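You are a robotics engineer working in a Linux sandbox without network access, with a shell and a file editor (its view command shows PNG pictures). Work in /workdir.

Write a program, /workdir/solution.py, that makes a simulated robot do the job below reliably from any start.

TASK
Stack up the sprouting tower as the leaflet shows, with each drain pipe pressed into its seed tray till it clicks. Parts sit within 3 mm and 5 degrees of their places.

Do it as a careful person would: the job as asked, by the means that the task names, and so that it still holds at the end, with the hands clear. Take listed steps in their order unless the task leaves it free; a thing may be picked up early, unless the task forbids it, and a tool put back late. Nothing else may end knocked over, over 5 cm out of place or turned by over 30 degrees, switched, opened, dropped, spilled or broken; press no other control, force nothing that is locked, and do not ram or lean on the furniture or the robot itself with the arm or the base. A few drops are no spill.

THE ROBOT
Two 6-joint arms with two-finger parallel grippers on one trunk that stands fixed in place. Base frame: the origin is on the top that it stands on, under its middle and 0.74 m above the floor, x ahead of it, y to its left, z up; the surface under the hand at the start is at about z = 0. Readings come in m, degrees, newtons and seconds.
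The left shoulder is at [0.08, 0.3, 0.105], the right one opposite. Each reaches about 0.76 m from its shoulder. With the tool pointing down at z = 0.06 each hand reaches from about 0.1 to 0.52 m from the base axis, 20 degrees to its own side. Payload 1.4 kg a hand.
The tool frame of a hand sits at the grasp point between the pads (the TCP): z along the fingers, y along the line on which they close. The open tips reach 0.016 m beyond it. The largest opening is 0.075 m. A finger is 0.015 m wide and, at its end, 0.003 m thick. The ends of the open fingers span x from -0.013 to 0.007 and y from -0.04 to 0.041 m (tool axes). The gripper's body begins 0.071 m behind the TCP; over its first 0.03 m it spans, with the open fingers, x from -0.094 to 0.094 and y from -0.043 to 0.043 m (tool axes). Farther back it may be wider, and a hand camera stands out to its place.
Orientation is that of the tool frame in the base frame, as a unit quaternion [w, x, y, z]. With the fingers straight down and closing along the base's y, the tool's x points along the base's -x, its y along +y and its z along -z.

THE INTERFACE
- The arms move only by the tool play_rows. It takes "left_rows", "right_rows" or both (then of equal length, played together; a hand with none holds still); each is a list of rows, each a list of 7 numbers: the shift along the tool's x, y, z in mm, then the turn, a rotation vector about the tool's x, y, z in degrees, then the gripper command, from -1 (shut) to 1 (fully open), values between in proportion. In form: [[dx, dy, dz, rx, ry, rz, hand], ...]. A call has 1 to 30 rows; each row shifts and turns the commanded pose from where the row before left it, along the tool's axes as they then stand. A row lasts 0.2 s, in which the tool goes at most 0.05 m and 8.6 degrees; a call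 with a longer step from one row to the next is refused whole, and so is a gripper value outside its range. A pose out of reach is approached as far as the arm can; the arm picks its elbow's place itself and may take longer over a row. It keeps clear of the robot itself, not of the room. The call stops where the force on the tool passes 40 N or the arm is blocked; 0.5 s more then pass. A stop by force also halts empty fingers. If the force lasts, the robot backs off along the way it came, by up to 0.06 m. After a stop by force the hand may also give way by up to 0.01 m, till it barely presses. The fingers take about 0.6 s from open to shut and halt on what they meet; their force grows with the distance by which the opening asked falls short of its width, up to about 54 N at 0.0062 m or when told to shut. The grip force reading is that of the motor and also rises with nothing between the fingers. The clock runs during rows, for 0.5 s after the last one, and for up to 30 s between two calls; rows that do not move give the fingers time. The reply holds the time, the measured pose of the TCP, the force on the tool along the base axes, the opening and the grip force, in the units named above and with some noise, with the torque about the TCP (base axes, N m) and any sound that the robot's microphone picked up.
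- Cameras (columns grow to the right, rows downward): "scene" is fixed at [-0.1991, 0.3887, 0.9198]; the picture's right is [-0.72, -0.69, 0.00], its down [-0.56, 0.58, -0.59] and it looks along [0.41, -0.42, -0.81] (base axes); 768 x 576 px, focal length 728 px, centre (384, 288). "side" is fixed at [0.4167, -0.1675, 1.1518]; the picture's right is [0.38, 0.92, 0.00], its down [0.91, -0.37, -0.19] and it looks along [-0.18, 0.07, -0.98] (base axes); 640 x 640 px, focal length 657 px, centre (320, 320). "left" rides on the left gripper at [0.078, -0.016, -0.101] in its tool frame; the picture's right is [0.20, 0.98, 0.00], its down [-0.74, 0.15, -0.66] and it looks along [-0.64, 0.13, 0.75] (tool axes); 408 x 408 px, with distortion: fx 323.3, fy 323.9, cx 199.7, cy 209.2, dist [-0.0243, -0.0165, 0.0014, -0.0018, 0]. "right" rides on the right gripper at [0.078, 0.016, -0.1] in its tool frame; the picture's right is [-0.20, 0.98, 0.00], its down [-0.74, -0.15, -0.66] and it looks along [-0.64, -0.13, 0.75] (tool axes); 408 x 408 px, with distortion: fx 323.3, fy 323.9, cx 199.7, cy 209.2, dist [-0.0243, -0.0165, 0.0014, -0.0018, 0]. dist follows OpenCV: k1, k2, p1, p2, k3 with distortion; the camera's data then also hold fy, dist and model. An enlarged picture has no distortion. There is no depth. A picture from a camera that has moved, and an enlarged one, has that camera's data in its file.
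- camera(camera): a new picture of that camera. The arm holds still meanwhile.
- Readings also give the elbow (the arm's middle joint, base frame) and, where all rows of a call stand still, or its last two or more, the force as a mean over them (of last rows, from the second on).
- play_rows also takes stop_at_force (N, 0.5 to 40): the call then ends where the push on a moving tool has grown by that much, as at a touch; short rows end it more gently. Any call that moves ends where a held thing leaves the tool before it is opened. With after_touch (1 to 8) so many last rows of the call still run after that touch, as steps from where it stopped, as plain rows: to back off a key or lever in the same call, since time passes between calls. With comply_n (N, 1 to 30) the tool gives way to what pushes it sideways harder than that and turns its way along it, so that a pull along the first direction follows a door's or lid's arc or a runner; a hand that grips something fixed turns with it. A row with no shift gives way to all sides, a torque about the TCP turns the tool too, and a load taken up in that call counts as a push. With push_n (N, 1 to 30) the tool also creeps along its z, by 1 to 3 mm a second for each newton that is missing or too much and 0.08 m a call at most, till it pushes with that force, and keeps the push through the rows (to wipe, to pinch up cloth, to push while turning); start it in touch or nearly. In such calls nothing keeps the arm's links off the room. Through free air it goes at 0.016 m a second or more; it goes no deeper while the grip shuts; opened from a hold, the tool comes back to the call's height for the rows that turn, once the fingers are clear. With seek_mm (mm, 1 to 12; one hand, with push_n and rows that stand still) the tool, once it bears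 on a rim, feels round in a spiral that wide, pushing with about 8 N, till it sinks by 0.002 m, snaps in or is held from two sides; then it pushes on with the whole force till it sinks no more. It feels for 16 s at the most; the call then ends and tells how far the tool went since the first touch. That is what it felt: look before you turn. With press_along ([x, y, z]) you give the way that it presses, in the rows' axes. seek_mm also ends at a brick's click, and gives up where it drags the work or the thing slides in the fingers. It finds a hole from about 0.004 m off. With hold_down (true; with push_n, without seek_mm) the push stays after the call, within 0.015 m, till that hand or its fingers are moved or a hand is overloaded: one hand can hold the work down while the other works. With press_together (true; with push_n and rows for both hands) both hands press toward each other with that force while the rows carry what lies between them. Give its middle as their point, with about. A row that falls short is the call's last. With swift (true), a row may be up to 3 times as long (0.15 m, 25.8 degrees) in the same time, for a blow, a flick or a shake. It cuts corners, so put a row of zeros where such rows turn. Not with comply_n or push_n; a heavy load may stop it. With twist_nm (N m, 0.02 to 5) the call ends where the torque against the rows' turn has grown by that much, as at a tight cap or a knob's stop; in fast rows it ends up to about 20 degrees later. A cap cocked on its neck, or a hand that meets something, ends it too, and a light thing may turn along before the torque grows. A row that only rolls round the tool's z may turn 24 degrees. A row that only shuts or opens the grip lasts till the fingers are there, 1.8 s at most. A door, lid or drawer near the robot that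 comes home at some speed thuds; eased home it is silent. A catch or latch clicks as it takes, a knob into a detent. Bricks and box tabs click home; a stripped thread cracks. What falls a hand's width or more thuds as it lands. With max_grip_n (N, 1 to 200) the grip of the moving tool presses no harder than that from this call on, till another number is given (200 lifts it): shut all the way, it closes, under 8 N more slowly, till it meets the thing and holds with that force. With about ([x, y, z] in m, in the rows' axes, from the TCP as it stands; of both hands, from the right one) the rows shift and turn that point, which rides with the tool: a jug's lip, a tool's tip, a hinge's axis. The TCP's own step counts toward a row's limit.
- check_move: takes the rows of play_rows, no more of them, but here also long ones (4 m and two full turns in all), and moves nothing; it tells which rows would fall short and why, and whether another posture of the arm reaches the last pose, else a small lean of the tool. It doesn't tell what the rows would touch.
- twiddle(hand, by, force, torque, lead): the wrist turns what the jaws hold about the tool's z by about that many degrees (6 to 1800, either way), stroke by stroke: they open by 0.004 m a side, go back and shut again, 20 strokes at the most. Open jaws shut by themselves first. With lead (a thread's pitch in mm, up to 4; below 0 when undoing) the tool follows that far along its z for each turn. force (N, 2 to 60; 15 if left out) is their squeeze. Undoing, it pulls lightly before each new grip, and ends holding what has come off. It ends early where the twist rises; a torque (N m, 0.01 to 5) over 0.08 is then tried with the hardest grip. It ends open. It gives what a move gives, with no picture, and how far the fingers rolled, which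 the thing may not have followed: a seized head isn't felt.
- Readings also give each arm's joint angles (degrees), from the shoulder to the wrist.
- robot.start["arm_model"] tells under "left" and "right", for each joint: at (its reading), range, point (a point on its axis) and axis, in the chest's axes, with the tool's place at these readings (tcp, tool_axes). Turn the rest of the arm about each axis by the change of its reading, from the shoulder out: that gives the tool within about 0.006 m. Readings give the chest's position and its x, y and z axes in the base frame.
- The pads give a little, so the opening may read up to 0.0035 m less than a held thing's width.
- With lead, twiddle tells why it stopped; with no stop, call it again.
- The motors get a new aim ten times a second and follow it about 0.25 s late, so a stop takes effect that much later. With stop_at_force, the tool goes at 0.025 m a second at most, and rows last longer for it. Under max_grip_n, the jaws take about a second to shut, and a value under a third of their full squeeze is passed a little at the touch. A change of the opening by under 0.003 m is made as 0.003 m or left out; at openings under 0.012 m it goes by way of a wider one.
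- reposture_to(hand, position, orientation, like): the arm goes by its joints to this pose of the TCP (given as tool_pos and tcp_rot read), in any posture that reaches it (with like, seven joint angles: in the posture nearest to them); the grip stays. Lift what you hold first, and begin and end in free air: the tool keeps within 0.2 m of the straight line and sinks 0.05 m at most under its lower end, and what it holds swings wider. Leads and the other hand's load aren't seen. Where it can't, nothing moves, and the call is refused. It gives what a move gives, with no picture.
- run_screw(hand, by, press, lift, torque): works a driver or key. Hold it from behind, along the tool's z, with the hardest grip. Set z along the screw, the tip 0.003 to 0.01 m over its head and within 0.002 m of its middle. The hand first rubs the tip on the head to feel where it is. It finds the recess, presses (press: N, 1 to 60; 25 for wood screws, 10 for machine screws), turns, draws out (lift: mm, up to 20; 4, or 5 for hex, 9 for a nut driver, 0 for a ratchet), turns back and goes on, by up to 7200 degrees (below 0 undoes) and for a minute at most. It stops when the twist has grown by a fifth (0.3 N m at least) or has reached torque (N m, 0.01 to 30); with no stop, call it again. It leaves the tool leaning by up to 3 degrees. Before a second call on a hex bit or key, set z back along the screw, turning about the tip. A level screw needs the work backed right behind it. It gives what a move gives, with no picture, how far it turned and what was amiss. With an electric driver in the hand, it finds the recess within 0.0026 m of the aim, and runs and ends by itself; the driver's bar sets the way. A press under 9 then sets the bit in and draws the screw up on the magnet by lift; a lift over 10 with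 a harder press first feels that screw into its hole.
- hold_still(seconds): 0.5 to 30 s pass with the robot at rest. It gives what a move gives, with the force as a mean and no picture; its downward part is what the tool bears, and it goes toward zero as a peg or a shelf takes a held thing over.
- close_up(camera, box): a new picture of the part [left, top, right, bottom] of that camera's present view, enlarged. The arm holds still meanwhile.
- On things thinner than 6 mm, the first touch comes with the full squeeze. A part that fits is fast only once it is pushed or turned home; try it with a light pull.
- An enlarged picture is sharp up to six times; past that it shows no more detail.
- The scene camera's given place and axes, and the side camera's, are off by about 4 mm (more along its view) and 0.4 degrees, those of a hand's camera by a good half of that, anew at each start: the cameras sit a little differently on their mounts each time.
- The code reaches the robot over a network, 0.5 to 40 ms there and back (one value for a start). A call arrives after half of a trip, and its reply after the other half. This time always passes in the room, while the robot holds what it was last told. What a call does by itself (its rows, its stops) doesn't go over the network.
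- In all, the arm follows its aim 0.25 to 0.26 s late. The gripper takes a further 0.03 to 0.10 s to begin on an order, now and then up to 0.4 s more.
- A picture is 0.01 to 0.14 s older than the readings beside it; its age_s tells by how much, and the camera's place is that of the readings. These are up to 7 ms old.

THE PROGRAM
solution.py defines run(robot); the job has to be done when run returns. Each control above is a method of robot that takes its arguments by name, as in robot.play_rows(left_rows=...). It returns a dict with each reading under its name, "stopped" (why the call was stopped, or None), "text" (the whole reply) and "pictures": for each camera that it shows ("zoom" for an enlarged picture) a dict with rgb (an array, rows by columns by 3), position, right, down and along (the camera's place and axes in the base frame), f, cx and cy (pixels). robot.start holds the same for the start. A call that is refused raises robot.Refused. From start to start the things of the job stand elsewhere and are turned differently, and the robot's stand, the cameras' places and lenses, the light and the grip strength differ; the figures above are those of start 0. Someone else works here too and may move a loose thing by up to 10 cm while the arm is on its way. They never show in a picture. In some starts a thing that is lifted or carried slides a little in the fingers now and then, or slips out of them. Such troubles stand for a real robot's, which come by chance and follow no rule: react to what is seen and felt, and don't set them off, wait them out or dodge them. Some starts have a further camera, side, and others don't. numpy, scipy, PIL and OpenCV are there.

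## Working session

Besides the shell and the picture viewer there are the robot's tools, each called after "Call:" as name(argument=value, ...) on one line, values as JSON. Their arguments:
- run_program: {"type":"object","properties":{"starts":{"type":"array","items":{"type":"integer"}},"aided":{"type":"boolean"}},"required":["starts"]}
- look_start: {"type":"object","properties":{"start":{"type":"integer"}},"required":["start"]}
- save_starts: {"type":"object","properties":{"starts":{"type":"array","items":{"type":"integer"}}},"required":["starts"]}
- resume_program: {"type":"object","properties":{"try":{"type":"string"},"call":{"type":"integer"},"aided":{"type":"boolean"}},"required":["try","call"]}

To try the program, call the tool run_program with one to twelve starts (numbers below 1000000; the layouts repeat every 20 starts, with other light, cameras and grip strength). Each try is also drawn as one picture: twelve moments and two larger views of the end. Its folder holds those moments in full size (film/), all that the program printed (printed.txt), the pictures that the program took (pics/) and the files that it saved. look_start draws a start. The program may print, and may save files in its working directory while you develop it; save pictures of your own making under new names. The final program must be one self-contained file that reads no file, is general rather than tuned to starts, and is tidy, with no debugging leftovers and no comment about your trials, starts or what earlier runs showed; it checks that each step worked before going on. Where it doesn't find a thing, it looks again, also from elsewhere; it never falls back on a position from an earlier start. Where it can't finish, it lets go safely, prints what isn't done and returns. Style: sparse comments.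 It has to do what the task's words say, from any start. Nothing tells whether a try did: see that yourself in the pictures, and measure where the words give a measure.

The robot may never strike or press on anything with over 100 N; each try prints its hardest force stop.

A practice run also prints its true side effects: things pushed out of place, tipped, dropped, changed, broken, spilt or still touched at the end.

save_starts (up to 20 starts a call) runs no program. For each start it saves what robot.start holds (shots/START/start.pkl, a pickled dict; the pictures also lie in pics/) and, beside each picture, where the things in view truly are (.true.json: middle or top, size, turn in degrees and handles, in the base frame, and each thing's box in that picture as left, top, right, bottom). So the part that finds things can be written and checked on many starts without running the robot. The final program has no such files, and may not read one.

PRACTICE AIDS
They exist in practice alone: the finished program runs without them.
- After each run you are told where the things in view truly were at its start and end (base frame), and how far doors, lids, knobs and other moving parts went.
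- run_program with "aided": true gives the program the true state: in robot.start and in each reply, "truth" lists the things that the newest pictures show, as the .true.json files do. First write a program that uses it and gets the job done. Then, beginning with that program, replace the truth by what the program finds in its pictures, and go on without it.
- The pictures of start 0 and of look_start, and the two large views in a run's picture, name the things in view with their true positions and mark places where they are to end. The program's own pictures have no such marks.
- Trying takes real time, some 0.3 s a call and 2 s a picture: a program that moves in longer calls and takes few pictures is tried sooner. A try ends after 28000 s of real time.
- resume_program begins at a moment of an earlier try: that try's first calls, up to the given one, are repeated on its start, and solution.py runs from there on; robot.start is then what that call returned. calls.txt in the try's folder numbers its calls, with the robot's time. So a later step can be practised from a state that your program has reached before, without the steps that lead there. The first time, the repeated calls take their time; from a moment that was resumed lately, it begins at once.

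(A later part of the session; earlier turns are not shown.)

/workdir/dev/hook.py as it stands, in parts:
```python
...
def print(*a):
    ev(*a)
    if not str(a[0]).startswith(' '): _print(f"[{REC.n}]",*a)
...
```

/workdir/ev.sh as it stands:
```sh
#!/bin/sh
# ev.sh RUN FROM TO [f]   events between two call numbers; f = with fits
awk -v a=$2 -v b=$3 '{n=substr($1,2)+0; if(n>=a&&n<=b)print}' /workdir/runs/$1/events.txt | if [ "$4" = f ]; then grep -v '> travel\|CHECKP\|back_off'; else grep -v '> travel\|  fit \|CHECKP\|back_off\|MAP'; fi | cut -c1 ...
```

```bash
cd /workdir; cat src/c_fit.py src/f_plan.py
```

```text
# ---------------------------------------------------------------- fitting shapes to pictures

def ramp(x, low, high):
    return np.clip((x - low) / (high - low), 0.0, 1.0)


def colour_match(rgb, colour):
    r, g, b = rgb[..., 0], rgb[..., 1], rgb[..., 2]
    top = np.maximum(np.maximum(r, g), b) + 6.0
    if colour == "red":
        return ramp((r - np.maximum(g, b)) / top, 0.33, 0.5)
    if colour == "white":
        return ramp((top - 6.0 - np.minimum(np.minimum(r, g), b)) / top, 0.38, 0.26)
    return ramp((g - np.maximum(r, b)) / top, 0.06, 0.16)


class View:
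    """A picture without distortion, from a camera at T."""

    def __init__(self, picture, T, hiders=()):
        self.rgb = np.ascontiguousarray(picture["rgb"], np.float32)
        self.T, self.eye, self.hiders = T, T[:3, 3], list(hiders)
        self.f, self.centre = float(picture["f"]), np.array([picture["cx"], picture["cy"]], float)
        self.size = np.array(self.rgb.shape[1::-1], float)

    def project(self, points):
        c = (np.asarray(points) - self.eye) @ self.T[:3, :3]
        return self.centre + self.f * c[..., :2] / np.maximum(c[..., 2:], 1e-3)

    def depth(self, points):
        return (np.asarray(points) - self.eye) @ self.T[:3, 2]

    def ray(self, uv):
        xy = (np.asarray(uv, float) - self.centre) / self.f
        return np.concatenate([xy, np.ones_like(xy[..., :1])], -1) @ self.T[:3, :3].T

    def on_level(self, uv, z):
        d = self.ray(uv)
        return self.eye + d * (z - self.eye[2]) / np.minimum(d[..., 2:], -1e-3)

    def inside(self, uv, border=0.0):
        return np.all((uv > border) & (uv < self.size - border), -1)

    def sample(self, uv, image=None):
        uv = np.asarray(uv, np.float32) - 0.5
        return cv2.remap(self.rgb if image is None else image, uv[..., 0], uv[..., 1], cv2.INTER_LINEAR,
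                         borderMode=cv2.BORDER_REPLICATE)


class Edges:
    """A body's visible edges in some views, and the picture edges that lie across each of them."""

    def __init__(self, body, views, others, reach, count, plain=False):
        others = others(body) if callable(others) else others
        self.join([self.gather(body, v, others, reach, count, plain) for v in views])

    def join(self, rows):
        rows = [r for r in rows if r is not None]
        self.n = 0
        if rows:
            self.uv, self.normal, self.J, self.weight, self.outer, self.at, self.strength = map(np.concatenate, zip(*rows))
            self.n = len(self.uv)

    @staticmethod
    def gather(body, view, others, reach, count, plain):
        shape, R = body.shape, body.T[:3, :3]
        depth = view.depth(body.middle)
        if depth < 0.02:
            return None
        span = min(shape.extent, 0.6 * view.size.max() * depth / view.f)
        step = max(span * 16 / count, 2.5 * depth / view.f)
        P, _, out, weight, outer = shape.contours(apply(inv(body.T), view.eye), step)
        P, out = apply(body.T, P), out @ R.T
        uv = view.project(P)
        keep = view.inside(uv, 4) & (view.depth(P) > 0.02)
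        for other in list(others) + view.hiders:
            if keep.any():
                hit = other.first_hit(view.eye, P[keep] + out[keep] * 2e-4)
                if isinstance(other, Body) and other.shape.colour[-5:] == shape.colour[-5:]:
                    outer[keep] &= np.isinf(hit)
                keep[keep] = hit > 0.997
        if keep.sum() < 3:
            return None
        P, out, uv, weight, outer = P[keep], out[keep], uv[keep], weight[keep], outer[keep]
        normal = out @ view.T[:3, :2]
        size = np.linalg.norm(normal, axis=1)[:, None]
        normal /= size
        move = out * view.f / (view.depth(P)[:, None] * size)
        J = np.c_[move, np.cross(P - body.middle, move) @ R[:, :2]]

        offsets = np.arange(-reach - 4, reach + 5)
        line = uv[:, None] + normal[:, None] * offsets[None, :, None]
        along = normal[:, None, ::-1] * [1.3, -1.3]
        strip = (view.sample(line) + view.sample(line + along) + view.sample(line - along)) / 3
        ahead, behind = 0.6 * strip[:, 4:-2] + 0.4 * strip[:, 5:-1], 0.6 * strip[:, 2:-4] + 0.4 * strip[:, 1:-5]
        rise = np.linalg.norm(ahead - behind, axis=2)
        level = (ahead + behind).mean(2) / 2 + 40.0
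        left, mid, right = rise[:, :-2], rise[:, 1:-1], rise[:, 2:]
        peak = (mid > left) & (mid >= right) & view.inside(line[:, 4:-4], 2)
        at = offsets[4:-4] + np.clip(0.5 * (left - right) / np.minimum(left - 2 * mid + right, -1e-6), -0.5, 0.5)
        contrast = (mid / level[:, 1:-1]) ** 2
        strength = peak * contrast / (contrast + 0.09 ** 2)
        if not plain:
            inner, beyond = (strip[:, 1:-7] + strip[:, 2:-6]) / 2, (strip[:, 7:-1] + strip[:, 8:]) / 2
            own, there = colour_match(inner, shape.colour), colour_match(beyond, shape.colour)
            if shape.colour == "white":
                there = there * ramp(beyond.mean(2) / (inner.mean(2) + 1), 0.7, 0.95)
            strength *= (0.15 + 0.85 * own) * np.where(outer[:, None], 1 - 0.6 * there, 0.3 + 0.7 * colour_match(beyond, shape.colour))
        best = np.argsort(-strength, 1)[:, :min(10, 2 + reach // 3)]
        return uv, normal, J, weight, outer, np.take_along_axis(at, best, 1), np.take_along_axis(strength, best, 1)

    def search(self, root, offset, reach, rng):
        """The shifts that fit best, by annealed sampling; root is a square root of the prior's covariance."""
        grid = np.arange(-reach - 1, reach + 1.1, 0.5)
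        A = self.J @ root
        spread, V = np.linalg.eigh(A.T @ A / self.n)
        spread = np.sqrt(np.maximum(spread, 1e-12))
        centre = np.linalg.solve(root, -offset)
        seeds, blur = np.zeros((1, len(root))), reach / 2.2
        while blur > 0.7:
            tries = np.repeat(seeds, 1200 // len(seeds), 0)
            tries = np.vstack([seeds, tries + (rng.standard_normal(tries.shape) * np.minimum(1.0, 0.8 * blur / spread)) @ V.T])
            blur /= 1.7
            table = (self.strength[:, :, None] * np.exp(-0.5 * ((grid - self.at[:, :, None]) / max(blur, 0.8)) ** 2)).max(1)
            table = (table * self.weight[:, None]).astype(np.float32)
            index = np.clip(((tries @ A.T - grid[0]) * 2 + 0.5).astype(np.int32), 0, len(grid) - 1)
            score = table.ravel()[index + np.arange(self.n) * len(grid)].sum(1) / self.weight.sum()
            score -= 0.004 * ((tries - centre) ** 2).sum(1)
            seeds = tries[np.argsort(-score)[:24]]
        chosen = [seeds[0]]
        for s in seeds:
            if len(chosen) < 4 and all(np.abs(A @ (s - c)).mean() > 1.0 for c in chosen):
                chosen.append(s)
        return [root @ s for s in chosen]

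    def polish(self, x, information, offset):
        for blur in (1.6, 1.2, 1.0, 0.8, 0.8, 0.8):
            gap = self.at - (self.J @ x)[:, None]
            like = self.strength * np.exp(-0.5 * (gap / blur) ** 2)
            k = like.argmax(1)[:, None]
            gap, like = np.take_along_axis(gap, k, 1)[:, 0], np.take_along_axis(like, k, 1)[:, 0]
            w = like * self.weight / 1.5 ** 2
            H = self.J.T @ (self.J * w[:, None]) + information
            x = x + np.linalg.solve(H, self.J.T @ (w * gap) - information @ (x + offset))
        return (like * self.weight).sum() / self.weight.sum(), x, H


def nudged(body, x):
    R = Rotation.from_rotvec(body.T[:3, :2] @ x[3:]).as_matrix() @ body.T[:3, :3]
    return Body(body.shape, pose(R, body.middle + x[:3] - R @ body.shape.middle))


def fit(guess, views, shift, tilt, others=(), plain=False, count=260):
    """Lay a body on the pictures, starting from a guess that is off by about shift (m) and tilt (degrees).

    Either may be a matrix whose columns are the errors to expect. A plain fit goes by edges of any colour.
    The others may hide the body; a function gives them if they move with it.
    The result carries score (the share of its edges that were found), seen (their number) and doubt (m).
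    """
    rng, prior = np.random.default_rng(0), np.zeros((5, 5))
    shift, tilt = np.dot(np.eye(3), shift), np.radians(np.dot(guess.T[:3, :2].T, tilt))
    prior[:3, :3], prior[3:, 3:] = shift @ shift.T, tilt @ tilt.T
    information, root = np.linalg.inv(prior), np.linalg.cholesky(prior)
    scale = max(v.f / max(v.depth(guess.middle), 0.05) for v in views)
    error = np.linalg.norm(shift, 2) + 0.6 * guess.shape.extent * np.linalg.norm(tilt, 2)
    reach = int(np.clip(2.2 * error * scale, 5, 60))
    body, offset = Body(guess.shape, guess.T), np.zeros(5)
    body.score, body.seen, body.support, body.doubt = 0.0, 0, 0.0, 1.0
    for reach in (reach, max(5, reach // 3), 4, 3):
        edges = Edges(body, views, others, reach, count, plain)
        if edges.n < 12:
            body.score = 0.0
            break
        starts = edges.search(root, offset, reach, rng) if reach > 4 else [np.zeros(5)]
        results = [edges.polish(x, information, offset) for x in starts]
        score, x, H = max(results, key=lambda r: r[0] - 0.004 * (r[1] + offset) @ information @ (r[1] + offset))
        body, offset = nudged(body, x), offset + x
        body.score, body.seen, body.support = score, edges.n, (score - 0.3) * edges.weight.sum()
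        body.covariance = np.linalg.inv(H)
        body.doubt = math.sqrt(np.linalg.eigvalsh(body.covariance[:3, :3])[-1])
    return body


class StackEdges(Edges):
    """The edges of several bodies; each has a matrix that gives its share of a common motion."""

    def __init__(self, bodies, shares, views, others, reach):
        rows = [(self.gather(b, v, [o for o in bodies + others if o is not b], reach, 220, True), share)
                for b, share in zip(bodies, shares) for v in views]
        self.join([(*r[:2], r[2] @ share, *r[3:]) for r, share in rows if r is not None])


def fit_stack(bodies, views, others):
    """Fit bodies that stand on one another, the topmost first: they keep their heights, and each has a little play.

    Gives the bodies and the support for them.
    """
    R, shares = bodies[0].T[:3, :2], []
    for k, body in enumerate(bodies):
        share = np.eye(5, 3 + 2 * len(bodies))
        share[:3, 3:5] = np.cross(R.T, body.middle - bodies[0].middle).T
        share[:3, 5:5 + 2 * k] = np.tile(R, k)
        shares.append(share)
    root = np.diag([0.002] * 3 + [math.radians(1)] * 2 + [0.0008] * (2 * len(bodies) - 2))
    information, offset, rng = np.linalg.inv(root @ root), np.zeros(len(root)), np.random.default_rng(0)
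    for reach in (9, 4, 3):
        edges = StackEdges(bodies, shares, views, others(bodies[0]), reach)
        if edges.n < 12:
            return bodies, 0.0
        starts = edges.search(root, offset, reach, rng) if reach > 4 else [0 * offset]
        score, x, _ = max((edges.polish(x, information, offset) for x in starts), key=lambda r: r[0])
        bodies, offset = [nudged(b, share @ x) for b, share in zip(bodies, shares)], offset + x
    return bodies, (score - 0.3) * edges.weight.sum()


def track(body, views, shift, tilt, others=()):
    """A fit from a good guess. Glossy rims take on the colours round them, so colour doesn't count here."""
    return fit(body, views, shift, tilt, others, True)


def likeliest(fits):
    return max(fits, key=lambda b: b.support)


def ranged(body, view, shares, shift, tilt, others=()):
    """The likeliest of the fits that start from several distances, each farther by a share of the guessed one."""
    return likeliest(track(body.moved(translation(d)), [view], shift, tilt, others) for d in np.outer(shares, body.middle - view.eye))


def slide(view, bodies, others=()):
    """The turn of the camera, of up to 8 degrees, that lays the bodies' outlines on the borders of their colours."""
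    scale, score = view.f / view.depth(bodies[0].middle), 0.0
    turns = np.dstack(np.meshgrid(*[np.linspace(-0.14, 0.14, 41)] * 2)).reshape(-1, 2)
    for body in bodies:
        edges = Edges(body, [view], [b for b in [*bodies, *others] if b is not body], 3, 260)
        if edges.n and edges.outer.any():
            mask = cv2.GaussianBlur(colour_match(view.rgb, body.shape.colour), (0, 0), 0.003 * scale)
            uv, step = edges.uv[edges.outer] + view.f * turns[:, None], 0.004 * scale * edges.normal[edges.outer]
            score += (view.sample(uv - step, mask) - view.sample(uv + step, mask)).sum(1)
    u, v = turns[np.argmax(score * np.exp(-0.5 * (turns ** 2).sum(1) / 0.16 ** 2))]
    at = view.project(bodies[0].middle)
    R = turn_onto(view.ray(at), view.ray(at + view.f * np.array([u, v])))
    return pose(R, view.eye - R @ view.eye)


def refind(body, view, others=(), bulk=None):
    """A fit from a rough guess, first by the colour of the bulk that the body is part of.

    An inner rim may pass for the outer one, so other distances are tried too.
    """
    rough = [fit(Body(bulk or body.shape, body.T), [view], leeway(0.005, view.T[:3, :2] * s), 4, others) for s in (0.004, 0.012)]
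    seen = Body(body.shape, likeliest(fit(b, [view], 0.003, 2, others) for b in rough).T)
    return ranged(seen, view, (0, -0.013, 0.013, -0.026, 0.026, -0.05), 0.0015, 2, others)


def scan(view, body, span, count=6):
    """Fits of a body that may be off by `span` across the line of sight, from where the edges run most like its own."""
    image = cv2.GaussianBlur(view.rgb, (0, 0), 1.2)
    gx, gy = (cv2.Sobel(image, cv2.CV_32F, *d, scale=0.5) for d in ((1, 0), (0, 1)))
    field = np.dstack([(gx * gx - gy * gy).sum(2), (2 * gx * gy).sum(2)])
    field /= ((gx * gx + gy * gy).sum(2) + (0.1 * (image.mean(2) + 40)) ** 2)[..., None]
    ray, found = body.middle - view.eye, []
    field = cv2.GaussianBlur(field, (0, 0), 0.0005 * view.f / view.depth(body.middle))
    shifts = np.dstack(np.meshgrid(*[np.linspace(-span / 3, span / 3, 29)] * 2)).reshape(-1, 2)
    for x, y, farther in itertools.product((-1, 0, 1), (-1, 0, 1), (-0.1, 0, 0.1)):
        guess = body.moved(translation(view.T[:3, :2] @ [x, y] * span * 2 / 3 + ray * farther))
        edges = Edges(guess, [view], (), 3, 160, True)
        if edges.n > 20:
            nx, ny = edges.normal.T
            seen = view.sample(edges.uv + shifts[:, None] * view.f / view.depth(guess.middle), field)
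            score = (seen * np.c_[nx * nx - ny * ny, 2 * nx * ny]).sum(2) @ edges.weight / math.sqrt(edges.weight.sum())
            found += [(score[k], guess.moved(translation(view.T[:3, :2] @ shifts[k]))) for k in np.argsort(-score)[:40]]
    chosen = []
    for _, guess in sorted(found, key=lambda f: -f[0]):
        if len(chosen) < count and all(angle(guess.middle - view.eye, c.middle - view.eye) > 1.2 for c in chosen):
            chosen.append(guess)
    fits = [track(track(guess, [view], leeway(0.001, unit(ray) * 0.006), 5), [view], 0.001, 2) for guess in chosen]
    return sorted(fits, key=lambda b: -b.support)


# ---------------------------------------------------------------- planning

JOINT_WEIGHT = np.array([1.0, 1.0, 0.8, 0.5, 0.4, 0.3])
TRAVEL_ROOM = 0.02


@functools.lru_cache(maxsize=None)
def hand_points(side, opening_mm):
    """Balls that cover a hand, in its tool frame. They swell with the distance from the tips, as the doubt does."""
    balls = []
    for z in (16, 13, 9, 4, -2, -10, -18, -26, -34, -46, -60):
        x0, x1, y0, y1 = (np.interp(-z, -FINGER[:, 0], FINGER[:, k]) for k in range(1, 5))
        xs = np.linspace(x0, x1, min(7, 2 + int((x1 - x0) / 6)))
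        balls += [(x, s * (opening_mm / 2 + y), z, 0) for x in xs for y in (y0, y1) for s in (1, -1)]
    balls += [(x, y, z, 0) for x in np.linspace(-95, 8, 6) for y in np.linspace(-52, 52, 5) for z in (-66, -95)]
    balls += [(-44, 0, z, 40) for z in (-110, -140, -170, -200)]
    y = -16 if side == "left" else 16
    balls += [(x, y * x / 87, -112, 9) for x in (10, 25, 40, 55, 70)] + [(87, y, -108, 19)]
    balls = np.array(balls, float) * 1e-3
    balls[:, 3] += 0.05 * np.maximum(np.linalg.norm(balls[:, :3] - [0, 0, 0.016], axis=1) - 0.02, 0)
    return balls


def arm_points(side, q, opening, held=None):
    T, joints = forward(side, q)
    balls = hand_points(side, round(opening * 1e3))
    if held is not None:
        rings = apply(held.T, held.shape.rings(24 if held.extent > 0.03 else 8))
        balls = np.vstack([balls, np.c_[rings, np.zeros(len(rings))]])
    links = np.vstack([np.linspace(joints[2], joints[3], 6), np.linspace(joints[3], joints[4], 3), joints[5]])
    return np.vstack([np.c_[apply(T, balls[:, :3]), balls[:, 3]], np.c_[links, np.full(10, 0.055)]])


class Obstacles:
    def __init__(self, solids):
        self.solids = list(solids)
        self.middles = np.array([s.middle for s in self.solids]).reshape(-1, 3)
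        self.extents = np.array([s.extent for s in self.solids])

    def clearance(self, balls, enough):
        near = cdist(self.middles, balls[:, :3]) - self.extents[:, None] - balls[:, 3] < enough
        for k in np.flatnonzero(near.any(1)):
            enough = min(enough, (self.solids[k].distance(balls[near[k], :3]) - balls[near[k], 3]).min())
        return enough

    def hide(self, eye, point):
        """How much of what lies round a point the large things hide from an eye."""
        points = point + np.array([(0, 0, 0), (1, 0, 0), (0, 1, 0), (-1, 0, 0), (0, -1, 0)]) * 0.008
        hidden = np.zeros(len(points), bool)
        for solid in self.solids:
            if solid.extent > 0.03 and solid.distance(point[None])[0] > 0.005:
                hidden |= solid.first_hit(eye, points) < 1
        return hidden.mean()


def own_clearance(side, q, balls):
    """How far a hand keeps from its own arm's foot and upper arm."""
    _, joints = forward(side, q)
    links = np.vstack([np.linspace(arm_base(side), joints[0], 3), np.linspace(joints[0], joints[1], 7)])
    return (cdist(links, balls[:-10, :3]) - balls[:-10, 3]).min() - 0.05


def find_path(side, start, goal, opening, held, obstacles):
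    """Corners of a path between two postures that keeps clear, or None."""
    def room(q):
        balls = arm_points(side, q, opening, held)
        return min(obstacles.clearance(balls, TRAVEL_ROOM), own_clearance(side, q, balls))

    ends = [(forward(side, q)[0][:3, 3], room(q) - 0.002) for q in (start, goal)]
    if ends[1][1] < 0:
        return None

    def clear(q):
        p = forward(side, q)[0][:3, 3]
        return room(q) >= min([TRAVEL_ROOM] + [r + 0.25 * max(np.linalg.norm(p - e) - 0.01, 0) for e, r in ends])

    def passable(a, b):
        n = int(np.abs((b - a) * JOINT_WEIGHT).max() / 1.5) + 1
        return all(clear(a + (b - a) * k / n) for k in sorted(range(1, n), key=lambda k: -(k & -k)))

    rng, nodes, known = np.random.default_rng(1), [start, goal], {}
    for spread in (0, 0.4, 0.8, 1.3):
        for _ in range(120 if spread else 0):
            q = start + (goal - start) * np.clip(rng.uniform(-0.3, 1.3), 0, 1)
            q = np.clip(q + spread * rng.normal([0, -8, -8, 0, 0, 0], [10, 14, 16, 14, 8, 12]), Q_LOW + 4, Q_HIGH - 4)
            if np.abs(inverse(side, forward(side, q)[0])[0] - q).max() < 0.1 and q[2] > 38 and clear(q):
                nodes.append(q)
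        cost = cdist(nodes * JOINT_WEIGHT, nodes * JOINT_WEIGHT) + 8.0
        for _ in range(60):
            for (a, b), ok in known.items():
                cost[a, b] = cost[b, a] = cost[a, b] if ok else np.inf
            before = dijkstra(cost, indices=1, return_predecessors=True)[1]
            if before[0] < 0:
                break
            route = [0]
            while route[-1] != 1:
                route.append(before[route[-1]])
            for a, b in zip(route, route[1:]):
                if (a, b) not in known:
                    known[a, b] = passable(nodes[a], nodes[b])
                if not known[a, b]:
                    break
            else:
                return [nodes[k] for k in route]


def within_reach(side, T, margin=4.0):
    """This pose, or the one leaning outward from it by as little as lets the arm get there."""
    across = heading(bearing(T[:3, 3] - arm_base(side)) - 90)
    for lean in range(0, 46, 3):
        leaning = pose(rot(across, lean) @ T[:3, :3], T[:3, 3])
        if inverse(side, leaning)[1] > margin:
            return leaning


def finger_chord(direction, depth):
    """The two ends of the line across a finger's face, that far behind its foremost point in a direction (mm)."""
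    edge = np.vstack([FINGER[:, [1, 3, 0]], FINGER[::-1, [2, 3, 0]]]) * [1, 0, 1]
    level = edge @ direction - (FINGER[0, 0] * direction[2] + max(FINGER[0, 1:3] * direction[0])) + depth
    ends = [a + (b - a) * s / (s - t) for a, b, s, t in zip(edge, np.roll(edge, -1, 0), level, np.roll(level, -1)) if (s > 0) != (t > 0)]
    return np.array(ends[:2])


class Hold:
    """A way to take a part: `body` is where it lies in the tool's frame.

    Held so, a part can be put on its seat ("place"), be handed to the other arm ("pass"), or only be moved ("shift").
    """

    def __init__(self, body, width, play, use, cost):
        self.body, self.use, self.cost = body, use, cost
        self.width, self.opening = width * 1e-3, (width + play) * 1e-3


def slanted(slant):
    """The axes of a part that lies in the fingers' plane, so many degrees from pointing at the wrist."""
    return rot([0, 1, 0], 180 + slant)


def end_hold(shape, slant, tips, level, width, play, cost=0.0, aside=0.0):
    """From one end, with the tips at the height `tips` and the axis through the middle of the pads `level` behind them."""
    R, way = slanted(slant), 1 if abs(slant) < 90 else -1
    origin = finger_chord(-way * R[:, 2], level).mean(0) + [0, aside, 0] - R[:, 2] * (tips + way * level)
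    return Hold(Body(shape, pose(R, origin * 1e-3)), width, play, "place" if way > 0 else "pass", cost)


def side_hold(shape, slant, edge, depth, width, play, cost=0.0):
    """From the side, with the tips `depth` past the axis and the fingers reaching up to the height `edge`."""
    R = slanted(slant)
    ends = finger_chord(R[:, 0] * np.sign(R[2, 0]), depth)
    origin = ends[(ends @ R[:, 2]).argmax()] - R[:, 2] * edge
    return Hold(Body(shape, pose(R, origin * 1e-3)), width, play, "pass", cost)


def skew_hold(shape, slant, skew, height, depth, cost):
    """From the side at any height, and askew to the fingers, which turn the part straight as they shut."""
    R = slanted(slant)
    inward = R[:, 0] * np.sign(R[2, 0])
    R = rot(inward, skew) @ R
    T = pose(R, (finger_chord(inward, depth).mean(0) - R[:, 2] * height) * 1e-3)
    skin = [heading(a) * r + UP * z for r, z in np.linspace(shape.a, shape.b, 10).reshape(-1, 2) for a in range(0, 360, 30)]
    x, y, z = apply(T, skin).T * 1e3
    y = y[(z < FINGER[0, 0] + 1) & (x < FINGER[0, 2] + 1) & (x > np.interp(-z, -FINGER[:, 0], FINGER[:, 1]) - 1)]
    return Hold(Body(shape, translation([0, -(y.min() + y.max()) / 2e3, 0]) @ T), np.ptp(y), 7, "shift", cost)


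def shift_holds(shape, heights, depth):
    slants = [s * a for a in (45, 60, 75, 90, 105, 120, 135) for s in (1, -1)]
    across = [skew_hold(shape, a, skew, height, depth, k + abs(skew) / 10)
              for k, height in enumerate(heights) for a in slants for skew in (0, 15, -15, 30, -30)]
    lengthwise = [skew_hold(shape, -90, s * 90 + skew, shape.high * 500, depth - 0.5, 1 + abs(skew) / 5) for s in (1, -1) for skew in (0, 14, -14)]
    return across + lengthwise


HOLDS = {
    TRAY: [end_hold(TRAY, a, 29, 16, 3, 19, abs(a - 15) / 25, s * 56.5) for a in (-15, 0, 10, 20, 30, 38, 46) for s in (1, -1)],
    MESH: [end_hold(MESH, a, 7, 7, 34, 14, abs(a - 10) / 15) for a in (-10, 0, 10, 18, 26, 34)],
    LID: [end_hold(LID, a, 16.5, 8, 24, 16, abs(a - 10) / 15) for a in (-10, 0, 10, 18, 26, 34, 42)],
    BELL: [end_hold(BELL, a, 13, 5, 26, 9, abs(a - 12) / 20) for a in (0, 10, 18, 26, 34, 42)]
    + [end_hold(BELL, 180 + a, 10.5, 5, 26, 9) for a in (0, 15, 30)]
    + [side_hold(BELL, a, 11, 8, 26, 9) for a in (-105, -90, -75, 90, 105, 120)] + shift_holds(BELL, (12,), 6),
    PIPE: [end_hold(PIPE, a, tips, 6, 12, 10, abs(a - 11) / 6 + (tips - 11.5) / 2) for a in (5, 11, 17, 24) for tips in (11.5, 13.5, 15)]
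    + [end_hold(PIPE, 180 + a, 6, 3, 9.6, 9) for a in (0, 12, 24)]
    + [side_hold(PIPE, a, 10.5, 4.5, 16, 7, abs(a + 92) / 25 if a < 0 else 2) for a in (-115, -102, -92, -82, -70, 110, 122, 133)]
    + shift_holds(PIPE, (11, 20, 5), 3.8),
}


def way_out(body):
    """The direction in which a resting part is lifted."""
    return body.axis * np.sign(body.axis[2]) if abs(body.axis[2]) > 0.9 else UP


def best_pose(side, held, body, way, lifts, opening, things, supports, step=10, least=3.0, eye=None):
    """The best tool pose for having `held` (in the tool's frame) where `body` is, coming in along `way`.

    The tool must get there, and to the first of the `lifts` before it, with no change of lean and with `least` degrees
    left to each joint. An eye on the tool must see the body on the way. Gives (cost, pose).
    """
    y = np.cross(UP, body.axis) if abs(body.axis[2]) < 0.9 else np.cross(body.axis, [1.0, 0, 0])
    level = pose(np.c_[unit(np.cross(y, body.axis)), unit(y), body.axis], body.origin)
    cheapest, back = (np.inf, None), inv(held.T)
    for spin in range(0, 360, step):
        T = level @ pose(rot(UP, spin), 0) @ back
        q, margin = inverse(side, T)
        if margin > least:
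            margin = min(margin, inverse(side, shifted(T, way * lifts[0]))[1])
        cost = 12 / max(margin, 1) + max(6 - margin, 0) + (q[4] / 45) ** 2 + (q[5] / 120) ** 2
        if margin < least or abs(q[4]) > 75 or cost >= cheapest[0]:
            continue
        balls = arm_points(side, q, opening)
        if supports.clearance(balls, 0.002) < 0.0012 or own_clearance(side, q, balls) < 0.005:
            continue
        room = 0.008
        for lift in (0, *lifts):
            room = things.clearance(balls + [*way * lift, 0], room)
        if room > 0.0005 and (eye is None or things.hide(apply(T, eye) + way * 0.02, body.middle) < 0.3):
            cost += 3 * (1 - room / 0.008) ** 2 + (0 if eye is None else 8 * things.hide(apply(T, eye), body.middle))
            cheapest = min(cheapest, (cost, T), key=lambda b: b[0])
    return cheapest
```

```bash
cd /workdir; W=190 ./ev.sh 022_start90 40 400 | head -120; tail -20 runs/022_start90/printed.txt
```

```text
[48 47s] < survey None cpu 10.1
[48 47s] > survey (tray) <function Job.advanc
[50 47s] > fetch pipe@[0.331 0.059 0.016]/99,-99 right
[54 70s] > sight right pipe@[0.331 0.056 0.016]/99,-99
[56 70s] < sight pipe@[0.333 0.052 0.021]/101,-97 cpu 0.8
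[58 72s] > close_in right pipe@[0.333 0.052 0.021]/101,-97
[70 84s]     TRUE pipe@[0.34  0.044 0.016]/101
[72 87s] < fetch right cpu 1.9
[72 87s] > set_down right
[72 87s] > resting_place right
[72 87s] < resting_place ([ 0.399 -0.428  0.03 ] pipe@[ 0.398 -0.409  0.02 ]/0,0) cpu 5.4
[73 96s]     TRUE pipe@[ 0.311 -0.075  0.013]/99
[73 96s] STOP stopped in row 11 (right hand): the held thing left the tool; the commanded pose is now the measured one
[74 97s] Setback: the right arm stopped: stopped in row 11 (right hand): the held thing left the tool; the commanded pose is now the measured one
[74 97s] > search_tower tray
[80 97s] > vantage [ 0.312 -0.102  0.032]
[84 115s] < vantage right cpu 0.6
[85 115s] < search_tower False cpu 3.3
[85 115s] > survey (tray) <function Job.advanc
[92 115s] > choose tray
[92 115s] < choose (tray@[0.222 0.267 0.03 ]/5,132 right hold13) cpu 0.2
[92 115s] > fetch tray@[0.222 0.267 0.03 ]/5,132 right
[95 124s]     TRUE jar@[0.097 0.615 0.022]/0 jar@[0.179 0.615 0.022]/0
[95 124s] > sight right tray@[0.224 0.259 0.03 ]/5,132
[96 124s] < sight tray@[0.224 0.259 0.033]/3,119 cpu 0.4
[97 126s] > close_in right tray@[0.224 0.259 0.033]/3,119
[102 131s]     TRUE jar@[0.015 0.615 0.022]/0
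[106 136s]     TRUE tray@[0.232 0.252 0.029]/6
[108 138s] < fetch right cpu 0.8
[108 138s] > place right [ 0.276 -0.069  0.088]
[109 143s]     TRUE tray(-6,3,112/2)
[109 143s] > post left right
[111 150s]     TRUE tray(-6,3,111/2) feeder@[0.326 0.54  0.038]/0
[112 156s]     TRUE tray(-6,2,111/1)
[116 156s]     TRUE tray(-6,2,110/1)
[116 156s]    stack 75 [0. 0. 0.]
[117 159s]     TRUE tray(-4,-2,80/3)
[119 160s]     TRUE tray(-1,0,65/4)
[121 162s]     TRUE tray(1,-1,62/0)
[122 163s] Setback: forced drop of tray (tower)
[123 165s] > search_tower tray
       ~~~~^^
  File "solution.py", line 2299, in <lambda>
    return self.persist(lambda: self.advance(shape), 8)
                                ~~~~~~~~~~~~^^^^^^^
  File "solution.py", line 2280, in advance
    if self.dropped and self.search_tower(shape):
                        ~~~~~~~~~~~~~~~~~^^^^^^^
  File "solution.py", line 2416, in g
    t=time.process_time(); ev('>',name,*[brief(x) for x in a[:args]]); r=f(s,*a,**k)
                                                                         ~^^^^^^^^^^
  File "solution.py", line 1673, in search_tower
    arm = self.vantage(self.base().at(0.7 * self.base().shape.high))
                       ~~~~~~~~~^^
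  File "solution.py", line 1719, in base
    return self.room.base()
           ~~~~~~~~~~~~~~^^
  File "solution.py", line 1357, in base
    return [b for b in self.tower if b.shape in (BASIN, TRAY)][-1]
           ~~~~~~~~~~~~~~~~~~~~~~~~~~~~~~~~~~~~~~~~~~~~~~~~~~~^^^^
IndexError: list index out of range
```

```bash
cd /workdir; ls runs | wc -l; grep -l "left the tool" runs/*/events.txt | head -30; grep -h "STOP" runs/0{12,13,14,15,16,17,18,19,20}*/events.txt | cut -c1-150 | head -30; cat runs/020_start70/printed.txt | tail; ls runs/020_start70
```

```text
106
runs/017_start26/events.txt
runs/022_start72/events.txt
runs/022_start90/events.txt
[719 753s] STOP stopped in row 10 (right hand): the held thing left the tool; the commanded pose is now the measured one
[23 44s] STOP stopped in row 10 (right hand): the arm was blocked; the commanded pose is now the measured one
[47 91s] STOP stopped in row 12 (right hand): the arm was blocked (forearm on something outside); the commanded pose is now the measured one
[71 138s] STOP stopped in row 12 (right hand): the arm was blocked (forearm on something outside); the commanded pose is now the measured one
[101 159s] STOP stopped in row 6 (right hand): the arm was blocked (forearm on something outside); the commanded pose is now the measured one
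[134 214s] STOP stopped in row 13 (right hand): the arm was blocked (forearm on something outside); the commanded pose is now the measured one
[174 274s] STOP stopped in row 17 (right hand): the arm was blocked (forearm on something outside); the commanded pose is now the measured one
[263 368s] STOP stopped in row 14 (right hand): the arm was blocked (forearm on something outside); the commanded pose is now the measured one
[271 374s] STOP stopped in row 7 (right hand): the arm was blocked; the commanded pose is now the measured one
[538 600s] STOP stopped in row 13 (right hand): the arm was blocked (forearm on something outside); the commanded pose is now the measured one
[602 668s] STOP stopped in row 11 (right hand): the arm was blocked (forearm on something outside); the commanded pose is now the measured one
[611 675s] STOP stopped in row 7 (right hand): the arm was blocked (forearm on something outside); the commanded pose is now the measured one
[669 749s] STOP stopped in row 9 (right hand): the arm was blocked (forearm on something outside); the commanded pose is now the measured one
[673 752s] STOP stopped in row 7 (right hand): the arm was blocked (forearm on something outside); the commanded pose is now the measured one
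[677 755s] STOP stopped in row 7 (right hand): the arm was blocked (forearm on something outside); the commanded pose is now the measured one
[681 758s] STOP stopped in row 7 (right hand): the arm was blocked; the commanded pose is now the measured one
[705] Setback: the pipe lies otherwise than thought
[716] Setback: the pipe lies otherwise than thought
[727] Setback: the pipe lies otherwise than thought
cpu 89
calls.txt
events.txt
film
film.png
fit
fits.pkl
log.pkl
pics
printed.txt
solution.py
stategrep: runs/015*/events.txt: No such file or directory
grep: runs/016*/events.txt: No such file or directory
```

```bash
cd /workdir; W=190 ./ev.sh 022_start84 0 4000 | grep -v "look \|> sight\|< sight\|close_in\|jar" | awk '/forced drop of bell/{f=1} f' | head -120
```

```text
[299 363s] Setback: forced drop of bell (tower)
[300 366s] > search_tower bell
[302 366s] > vantage [ 0.32  -0.132  0.072]
[307 384s] < vantage right cpu 0.6
[310 384s]    inspect bell 0.41 3.2 10.6 10.7
[311 384s] < search_tower False cpu 2.4
[311 384s] > survey (bell) <function Job.advanc
[313 384s] > choose bell
[313 384s] < choose (bell@[0.262 0.042 0.021]/0,113 right hold2) cpu 0.2
[313 384s] > fetch bell@[0.262 0.042 0.021]/0,113 right
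[326 400s]     TRUE bell@[0.261 0.043 0.022]/0
[328 402s] < fetch right cpu 1.1
[328 402s] > place right [ 0.323 -0.133  0.088]
[329 406s]     TRUE bell(3,0,125/3)
[332 408s]     TRUE mesh(0,-1,59/0) bell(1,-3,98/4) bell(0,-2,64/0)
[335 410s]     TRUE bell(-1,-1,89/3) bell(1,-2,64/0)
[341 413s]     TRUE bell(-1,-2,89/3) bell(1,-1,64/0)
[343 415s]     TRUE tray(1,-1,62/0) pipe(1,-1,59/0)
[346 418s]     TRUE bell(-1,-1,89/2)
[349 418s]     TRUE bell(1,0,64/0)
[352 421s]     TRUE bell(0,-1,89/2)
[354 422s]     TRUE bell(0,0,89/1)
[355 423s]     TRUE bell(1,0,64/1)
[356 424s]     TRUE bell(1,0,64/0)
[357 425s]     TRUE bell(-1,0,89/2)
[360 426s]     TRUE bell(0,0,89/2)
[362 428s]     TRUE bell(1,0,64/1)
[366 429s]     TRUE bell(1,0,64/0)
[370 432s]     TRUE bell(0,-1,89/2)
[373 434s] Setback: the bell did not go down to its seat
[374 437s]     TRUE bell(-3,-1,145/1) bell(0,0,64/0)
[374 437s] > survey (basin) <function Job.advanc
[376 437s] > place right [ 0.324 -0.134  0.088]
[377 439s]     TRUE bell(4,-3,121/4)
[380 442s]     TRUE bell(0,-2,96/4)
[383 443s]     TRUE bell(-1,-1,89/2)
[386 444s]     TRUE mesh(1,-1,59/0)
[393 449s]     TRUE bell(1,0,63/0)
[394 451s]     TRUE bell(0,-1,89/2) bell(1,0,64/0)
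[400 454s]     TRUE mesh(1,0,59/0)
[401 455s]     TRUE bell(0,0,89/2)
[414 464s]     TRUE tray(1,0,62/0) pipe(1,0,59/0)
[416 465s]     TRUE bell(1,0,89/2)
[417 466s]     TRUE bell(2,0,64/0)
[418 466s] Setback: the bell did not go down to its seat
[419 469s]     TRUE bell(-3,1,146/1) bell(1,0,64/0)
[419 469s] > survey (basin) <function Job.advanc
[421 469s] > place right [ 0.323 -0.134  0.087]
[422 472s]     TRUE bell(3,-2,121/4)
[424 472s]     TRUE bell(3,-2,120/4)
[425 474s]     TRUE bell(0,-2,95/4)
[428 476s]     TRUE bell(0,-1,89/2)
[432 477s]     TRUE basin@[ 0.318 -0.131  0.023]/0
[433 478s]     TRUE bell(0,-1,89/2) bell(2,0,64/0)
[436 480s]     TRUE bell(1,-1,89/2)
[448 488s]     TRUE basin@[ 0.319 -0.131  0.023]/0
[451 491s]     TRUE tray(1,-1,62/0) pipe(1,-1,59/0)
[461 497s] Setback: the bell did not go down to its seat
[462 500s]     TRUE bell(-4,-2,145/1) bell(0,-1,64/0)
[462 500s] > survey (basin) <function Job.advanc
[464 500s] > set_down right
[464 500s] > resting_place right
[464 500s] < resting_place ([ 0.148 -0.005  0.036] bell@[ 0.143 -0.003  0.012]/0,0) cpu 1.1
[466 508s]     TRUE bell@[ 0.146 -0.014  0.021]/4
[467 510s]     TRUE bell@[ 0.146 -0.012  0.014]/4
[468 511s]     TRUE bell@[ 0.145 -0.013  0.014]/0
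[469 514s] > search_tower bell
[472 514s] > vantage [ 0.32  -0.132  0.072]
[477 535s] < vantage right cpu 0.7
[480 535s]    inspect bell 0.81 0.8 0.6 0.5
[480 535s] < search_tower True cpu 2.4
[480 535s] > search_tower tray
[482 535s] < search_tower False cpu 0.5
[482 535s] > survey (tray) <function Job.advanc
[484 535s] > choose tray
[484 535s] < choose (tray@[0.44  0.043 0.032]/0,43 right hold9) cpu 0.2
[484 535s] > fetch tray@[0.44  0.043 0.032]/0,43 right
[497 551s]     TRUE tray@[0.438 0.044 0.033]/1
[499 554s] < fetch right cpu 0.8
[499 554s] > place right [ 0.287 -0.091  0.126]
[500 558s]     TRUE tray(-1,-5,134/4)
[500 558s] > post left right
[502 565s]     TRUE tray(-2,-6,133/4)
[504 571s]     TRUE tray(-2,-7,133/4)
[508 571s]    stack 114 [-1.9  1.5 -0.1]
[509 574s]     TRUE tray(-1,-4,120/3)
[511 575s]     TRUE tray(1,-1,102/0)
[513 577s]     TRUE tray(1,-2,102/0)
[514 578s] Setback: forced drop of tray (tower)
[515 580s] > search_tower tray
[518 580s] > vantage [ 0.32  -0.132  0.072]
[525 611s] < vantage right cpu 0.8
[527 611s] < search_tower False cpu 2.2
[527 611s] > survey (tray) <function Job.advanc
[530 611s] > choose tray
[530 611s] < choose (tray@[0.491 0.216 0.032]/7,29 left hold7) cpu 0.1
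[530 611s] > fetch tray@[0.491 0.216 0.032]/7,29 left
[549 640s]     TRUE tray@[0.49  0.215 0.031]/7 pipe@[0.335 0.134 0.016]/99 board@[0.365 0.115 0.008]/0
[550 643s]     TRUE board@[0.365 0.115 0.009]/0
[551 643s] < fetch left cpu 0.9
[551 643s] > set_down left
[551 643s] > resting_place left
[551 643s] < resting_place ([ 0.208 -0.097  0.045] tray@[ 0.157 -0.118  0.024]/0,0) cpu 0.7
[552 649s]     TRUE mesh(1,-1,59/0) tray(1,-1,102/0) bell(2,-1,64/0)
[553 652s]     TRUE tray@[ 0.159 -0.114  0.026]/2
[554 655s]     TRUE tray@[ 0.16  -0.123  0.024]/0
[555 656s]     TRUE tray(2,-1,102/0)
[556 659s]     TRUE tray(2,0,102/0)
[556 659s] > search_tower tray
[559 659s] > vantage [ 0.32  -0.132  0.072]
[560 666s]     TRUE tray(1,0,62/0) mesh(2,-1,59/0) pipe(1,0,59/0)
[564 680s] < vantage right cpu 0.6
[566 680s] < search_tower False cpu 2.0
[566 680s] > survey (tray) <function Job.advanc
[568 680s] > choose tray
[568 680s] < choose (tray@[ 0.319 -0.131  0.102]/5,176 right hold7) cpu 0.2
[568 680s] > fetch tray@[ 0.319 -0.131  0.102]/5,176 right
[585 698s]     TRUE tray(1,-1,62/0) mesh(1,-2,59/0) tray(-3,1,166/1) bell(1,-2,64/0) pipe(1,-1,59/0)
[586 698s] < fetch right cpu 0.8
[586 698s] > place right [ 0.295 -0.088  0.131]
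```

```bash
cd /workdir; grep -n -B12 -A6 "left the tool" runs/022_start72/events.txt | grep -v "fit \|CHECKP" | cut -c1-190; echo ------; grep -n -B25 -A3 "left the tool" runs/017_start26/events.txt | grep -v "fit \|CHECKP" | cut -c1-190; echo; grep -h "board@" runs/020*/events.txt | head -20
```

```text
578-[517 592s] Setback: the tray can't be seen in the fingers
579-[517 592s] > back_off
580-[517 592s] > survey (basin) <function Job.advanc
581-[519 592s] > set_down right
582-[519 592s] > resting_place right
583-[519 592s] < resting_place ([ 0.1   -0.125  0.056] tray@[ 0.145 -0.169  0.024]/0,0) cpu 0.8
584-[519 592s] > travel left [90.    11.819 77.484 65.697  0.    -0.   ]
585-[520 599s]     TRUE tray(-6,3,118/14)
586-[521 605s]     TRUE tray(-5,3,119/14)
587-[521 605s] > travel right [ 79.22  -28.126 121.68   68.899  -9.307 -27.824]
588-[523 612s]     TRUE tray@[ 0.153 -0.171  0.028]/5
589:[524 614s] STOP stopped in row 11 (right hand): the held thing left the tool; the commanded pose is now the measured one
590:[525 615s] Setback: the right arm stopped: stopped in row 11 (right hand): the held thing left the tool; the commanded pose is now the measured one
591-[525 615s] > back_off
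592-[526 617s] > search_tower tray
593-[529 617s] > vantage [ 0.303 -0.139  0.072]
594-[529 617s] > travel right [-70.    -18.033 104.538  73.495  -0.     -0.   ]
595-[530 624s]     TRUE tray@[ 0.205 -0.207  0.028]/5
596-[535 639s] < vantage right cpu 0.6
------
801-[707 726s] the pipe can't be seen in the other hand; trying again
802-[707 726s] > back_off
803-[707 726s] > survey (basin) <function Job.add.<l
805-[709 726s] > hand_over right
806-[709 726s] > meeting right left
807-[709 726s] < meeting ([ 60.649 -31.479 157.991 -43.992   0.414   7.062] hold9 [-0.017  0.004  0.027]) cpu 0.2
808-[709 726s] > travel right [ 60.649 -31.479 157.991 -43.992   0.414   7.062]
810-[712 731s] > travel left [-40.36   -8.096  82.288  69.432 -16.339  19.817]
816-[715 734s] the pipe can't be seen in the other hand; trying again
817-[715 734s] Not done: the pipe
818-[715 734s] > back_off
819-[715 734s] > travel left [90.    11.819 77.484 65.697  0.    -0.   ]
820-[717 744s] > travel right [-70.    -18.033 104.538  73.495  -0.     -0.   ]
821-[719 753s]     TRUE pipe@[ 0.494 -0.512  0.018]/60
822-[719 753s] SOUND heard: thud, thud
823:[719 753s] STOP stopped in row 10 (right hand): the held thing left the tool; the commanded pose is now the measured one
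824-[720 754s]     TRUE pipe@[ 0.508 -0.55   0.008]/99

[51 72s]     TRUE board@[0.315 0.065 0.009]/0
[990 1039s]     TRUE board@[ 0.31  -0.416  0.004]/0
[47 53s]     TRUE tray@[0.416 0.015 0.032]/0 board@[0.365 0.065 0.009]/0
[375 378s]     TRUE bell@[0.275 0.038 0.021]/0 pipe@[0.323 0.014 0.015]/99 pipe@[ 0.354 -0.062  0.015]/99 board@[0.365 0.065 0.008]/0
[408 404s]     TRUE bell@[0.275 0.038 0.022]/0 pipe@[0.324 0.013 0.016]/99 pipe@[ 0.354 -0.062  0.016]/99 board@[0.365 0.065 0.009]/0
[424 418s]     TRUE bell@[0.276 0.038 0.021]/0 pipe@[0.324 0.013 0.015]/99 pipe@[ 0.354 -0.062  0.015]/99 board@[0.365 0.065 0.008]/0
[427 421s]     TRUE board@[0.366 0.065 0.008]/0
[457 445s]     TRUE bell@[0.276 0.038 0.022]/0 pipe@[0.324 0.013 0.015]/98 pipe@[ 0.355 -0.062  0.016]/99 board@[0.366 0.065 0.009]/0
[483 477s]     TRUE bell@[0.276 0.038 0.021]/0 pipe@[0.324 0.013 0.015]/99 pipe@[ 0.355 -0.062  0.015]/99 board@[0.366 0.065 0.008]/0
[516 503s]     TRUE bell@[0.277 0.037 0.022]/0 pipe@[0.325 0.013 0.016]/99 pipe@[ 0.355 -0.062  0.016]/99 board@[0.366 0.065 0.009]/0
[768 792s]     TRUE board@[0.365 0.115 0.008]/0
[771 796s]     TRUE bell@[0.26  0.087 0.022]/0 board@[0.365 0.115 0.009]/0
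[627 651s]     TRUE tray@[ 0.18  -0.019  0.031]/6 board@[0.365 0.115 0.008]/0
[628 653s]     TRUE tray@[ 0.18  -0.02   0.031]/5 board@[0.365 0.115 0.009]/0
[649 691s]     TRUE tray@[ 0.179 -0.019  0.028]/4 board@[0.365 0.115 0.008]/0
[650 694s]     TRUE board@[0.365 0.115 0.009]/0
[51 76s]     TRUE board@[0.365 0.065 0.009]/0
```

```bash
cd /workdir; python3 - <<'E'
import pickle,numpy as np
for run,n in (('022_start90',73),('017_start26',719)):
    L=pickle.load(open(f'runs/{run}/log.pkl','rb'))
    for e in L:
        if n-8<=e['n']<=n+1:
            r=e['r'];print(run,e['n'],e['call'],len(e['args'].get('right_rows',[])),r['time_s'],r['right_tool_pos'],r['right_grip_width'],r['right_gripper_force'],r.get('heard'),r['stopped'])
E
```

```text
022_start90 65 play_rows 1 80.5 [0.337, 0.046, 0.0515] 0.0231 0.0 None None
022_start90 67 play_rows 8 82.7 [0.3366, 0.0446, 0.0338] 0.0231 0.0 None None
022_start90 68 play_rows 1 83.4 [0.3378, 0.0446, 0.032] 0.0231 0.1 None None
022_start90 70 play_rows 1 84.4 [0.3389, 0.0447, 0.0325] 0.0141 53.2 None None
022_start90 71 play_rows 11 87.2 [0.3392, 0.044, 0.1027] 0.0141 53.3 None None
022_start90 73 play_rows 17 96.2 [0.4298, -0.1338, 0.105] 0.0 41.6 None stopped in row 11 (right hand): the held thing left the tool; the commanded pose is now the measured one
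022_start90 74 reposture_to 0 97.0 [0.4297, -0.1336, 0.1051] 0.0 40.9 None None
017_start26 712 play_rows 0 730.8 [0.2413, 0.0126, 0.2216] 0.0145 53.3 None None
017_start26 713 play_rows 0 734.5 [0.2414, 0.0124, 0.2211] 0.0145 53.2 None None
017_start26 716 play_rows 0 739.6 [0.2416, 0.0121, 0.2199] 0.0145 53.1 None None
017_start26 717 play_rows 0 744.3 [0.2417, 0.0119, 0.2194] 0.0145 53.7 None None
017_start26 718 play_rows 24 750.2 [0.4406, -0.2649, 0.2999] 0.0145 53.3 None None
017_start26 719 play_rows 23 753.3 [0.2917, -0.4953, 0.2017] 0.0 40.3 thud, thud stopped in row 10 (right hand): the held thing left the tool; the commanded pose is now the measured one
017_start26 720 reposture_to 0 754.0 [0.2917, -0.4953, 0.2017] 0.0 40.8 None None
```

```bash
cd /workdir; cat dev/sub.py; sed -n 276,292p src/h_job.py; cat dev/fin.py | head -40; grep -n "print" src/*.py
```

```text
def sub(f,a,b,n=1):
    f='/workdir/src/'+[x for x in __import__('os').listdir('/workdir/src') if x.startswith(f+'_')][0] if len(f)==1 else f
    s=open(f).read(); assert s.count(a)>=1,(f,a)
    if n==1: assert s.count(a)==1,(f,a,s.count(a))
    open(f,'w').write(s.replace(a,b))
def cut(f,a,b,new):
    import os
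    f='/workdir/src/'+[x for x in os.listdir('/workdir/src') if x.startswith(f+'_')][0]
    s=open(f).read();i=s.index(a);j=s.index(b,i) if b else len(s);open(f,'w').write(s[:i]+new+s[j:])

    def picking(self, arm, part, hold, extra=(), least=3.0):
        """The cost and the tool pose of taking a part; there may be extra things in the way."""
        body = part.moved(translation(arm.offset))
        things, supports = self.surroundings(arm, [part])
        things += [b.moved(translation(arm.offset)) for b in extra]
        lifts = (0.012 if part.middle[2] > 0.05 else min(0.02, 1.3 * part.extent), 0.035, 0.05)
        return best_pose(arm.side, hold.body, body, way_out(body), lifts, hold.opening, Obstacles(things), Obstacles(supports),
                         least=least, eye=arm.mount[:3, 3] if part.shape.small else None)

    def ways(self, shape):
        """For each arm and hold, what it costs to get a part that is taken so on to its seat."""
        direct = {(arm, hold): self.placing(arm, hold.body, hold.opening)[0] + LEFT_HANDICAP.get(shape, 3) * (arm is self.left)
                  for arm in self.arms for hold in HOLDS[shape] if hold.use == "place"}
        costs = {}
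        for arm in self.arms:
            passed_on = 3 + min(cost + h.cost for (a, h), cost in direct.items() if a is not arm)
import sys,re,glob,numpy as np,collections
st=collections.defaultdict(list)
for d in sorted(sum((glob.glob(f'/workdir/runs/{a}*') for a in sys.argv[1:]),[])):
    last={}
    for l in open(d+'/events.txt'):
        if 'TRUE' in l:
            for m in re.finditer(r'(\w+)\((-?\d+),(-?\d+),(\d+)/(\d+)',l):
                z=int(m[4]);seat={'tray':62,'pipe':59,'mesh':59,'bell':64,'lid':174}.get(m[1])
                if seat and (z-seat)%40==0 and abs(int(m[2]))<9 and abs(int(m[3]))<9: last[m[1],z]=(int(m[2]),int(m[3]))
    print(d[-11:],' '.join(f'{k[0][0]}{k[1]}{v}'.replace(' ','') for k,v in last.items() if np.hypot(*v)>2.1))
    for k,v in last.items(): st[k].append(v)
for k in sorted(st): v=np.array(st[k]);print(k,len(v),v.mean(0).round(1),v.std(0).round(1),np.hypot(*v.T).max().round(1))
src/h_job.py:605:        print("   stack", round(support), np.round(inward / 0.7 * 1e3, 1))
src/h_job.py:666:            print(f"   look {aside * 1e3:.1f} {(above - height) * 1e3:.1f} {lean:.1f}")
src/h_job.py:726:        print(f"   inspect {shape.name} {seen.score:.2f} {aside * 1e3:.1f} {(above - height) * 1e3:.1f} {lean:.1f}")
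src/h_job.py:743:                print("   press", force, np.round((apply(arm.T, arm.held.origin) - point) * 1e3, 1), arm.clicked)
src/h_job.py:806:                print(f"Setback: {setback}")
src/h_job.py:851:            print("Not done: " + ", ".join(s.name for s in STEPS[n:]))
```

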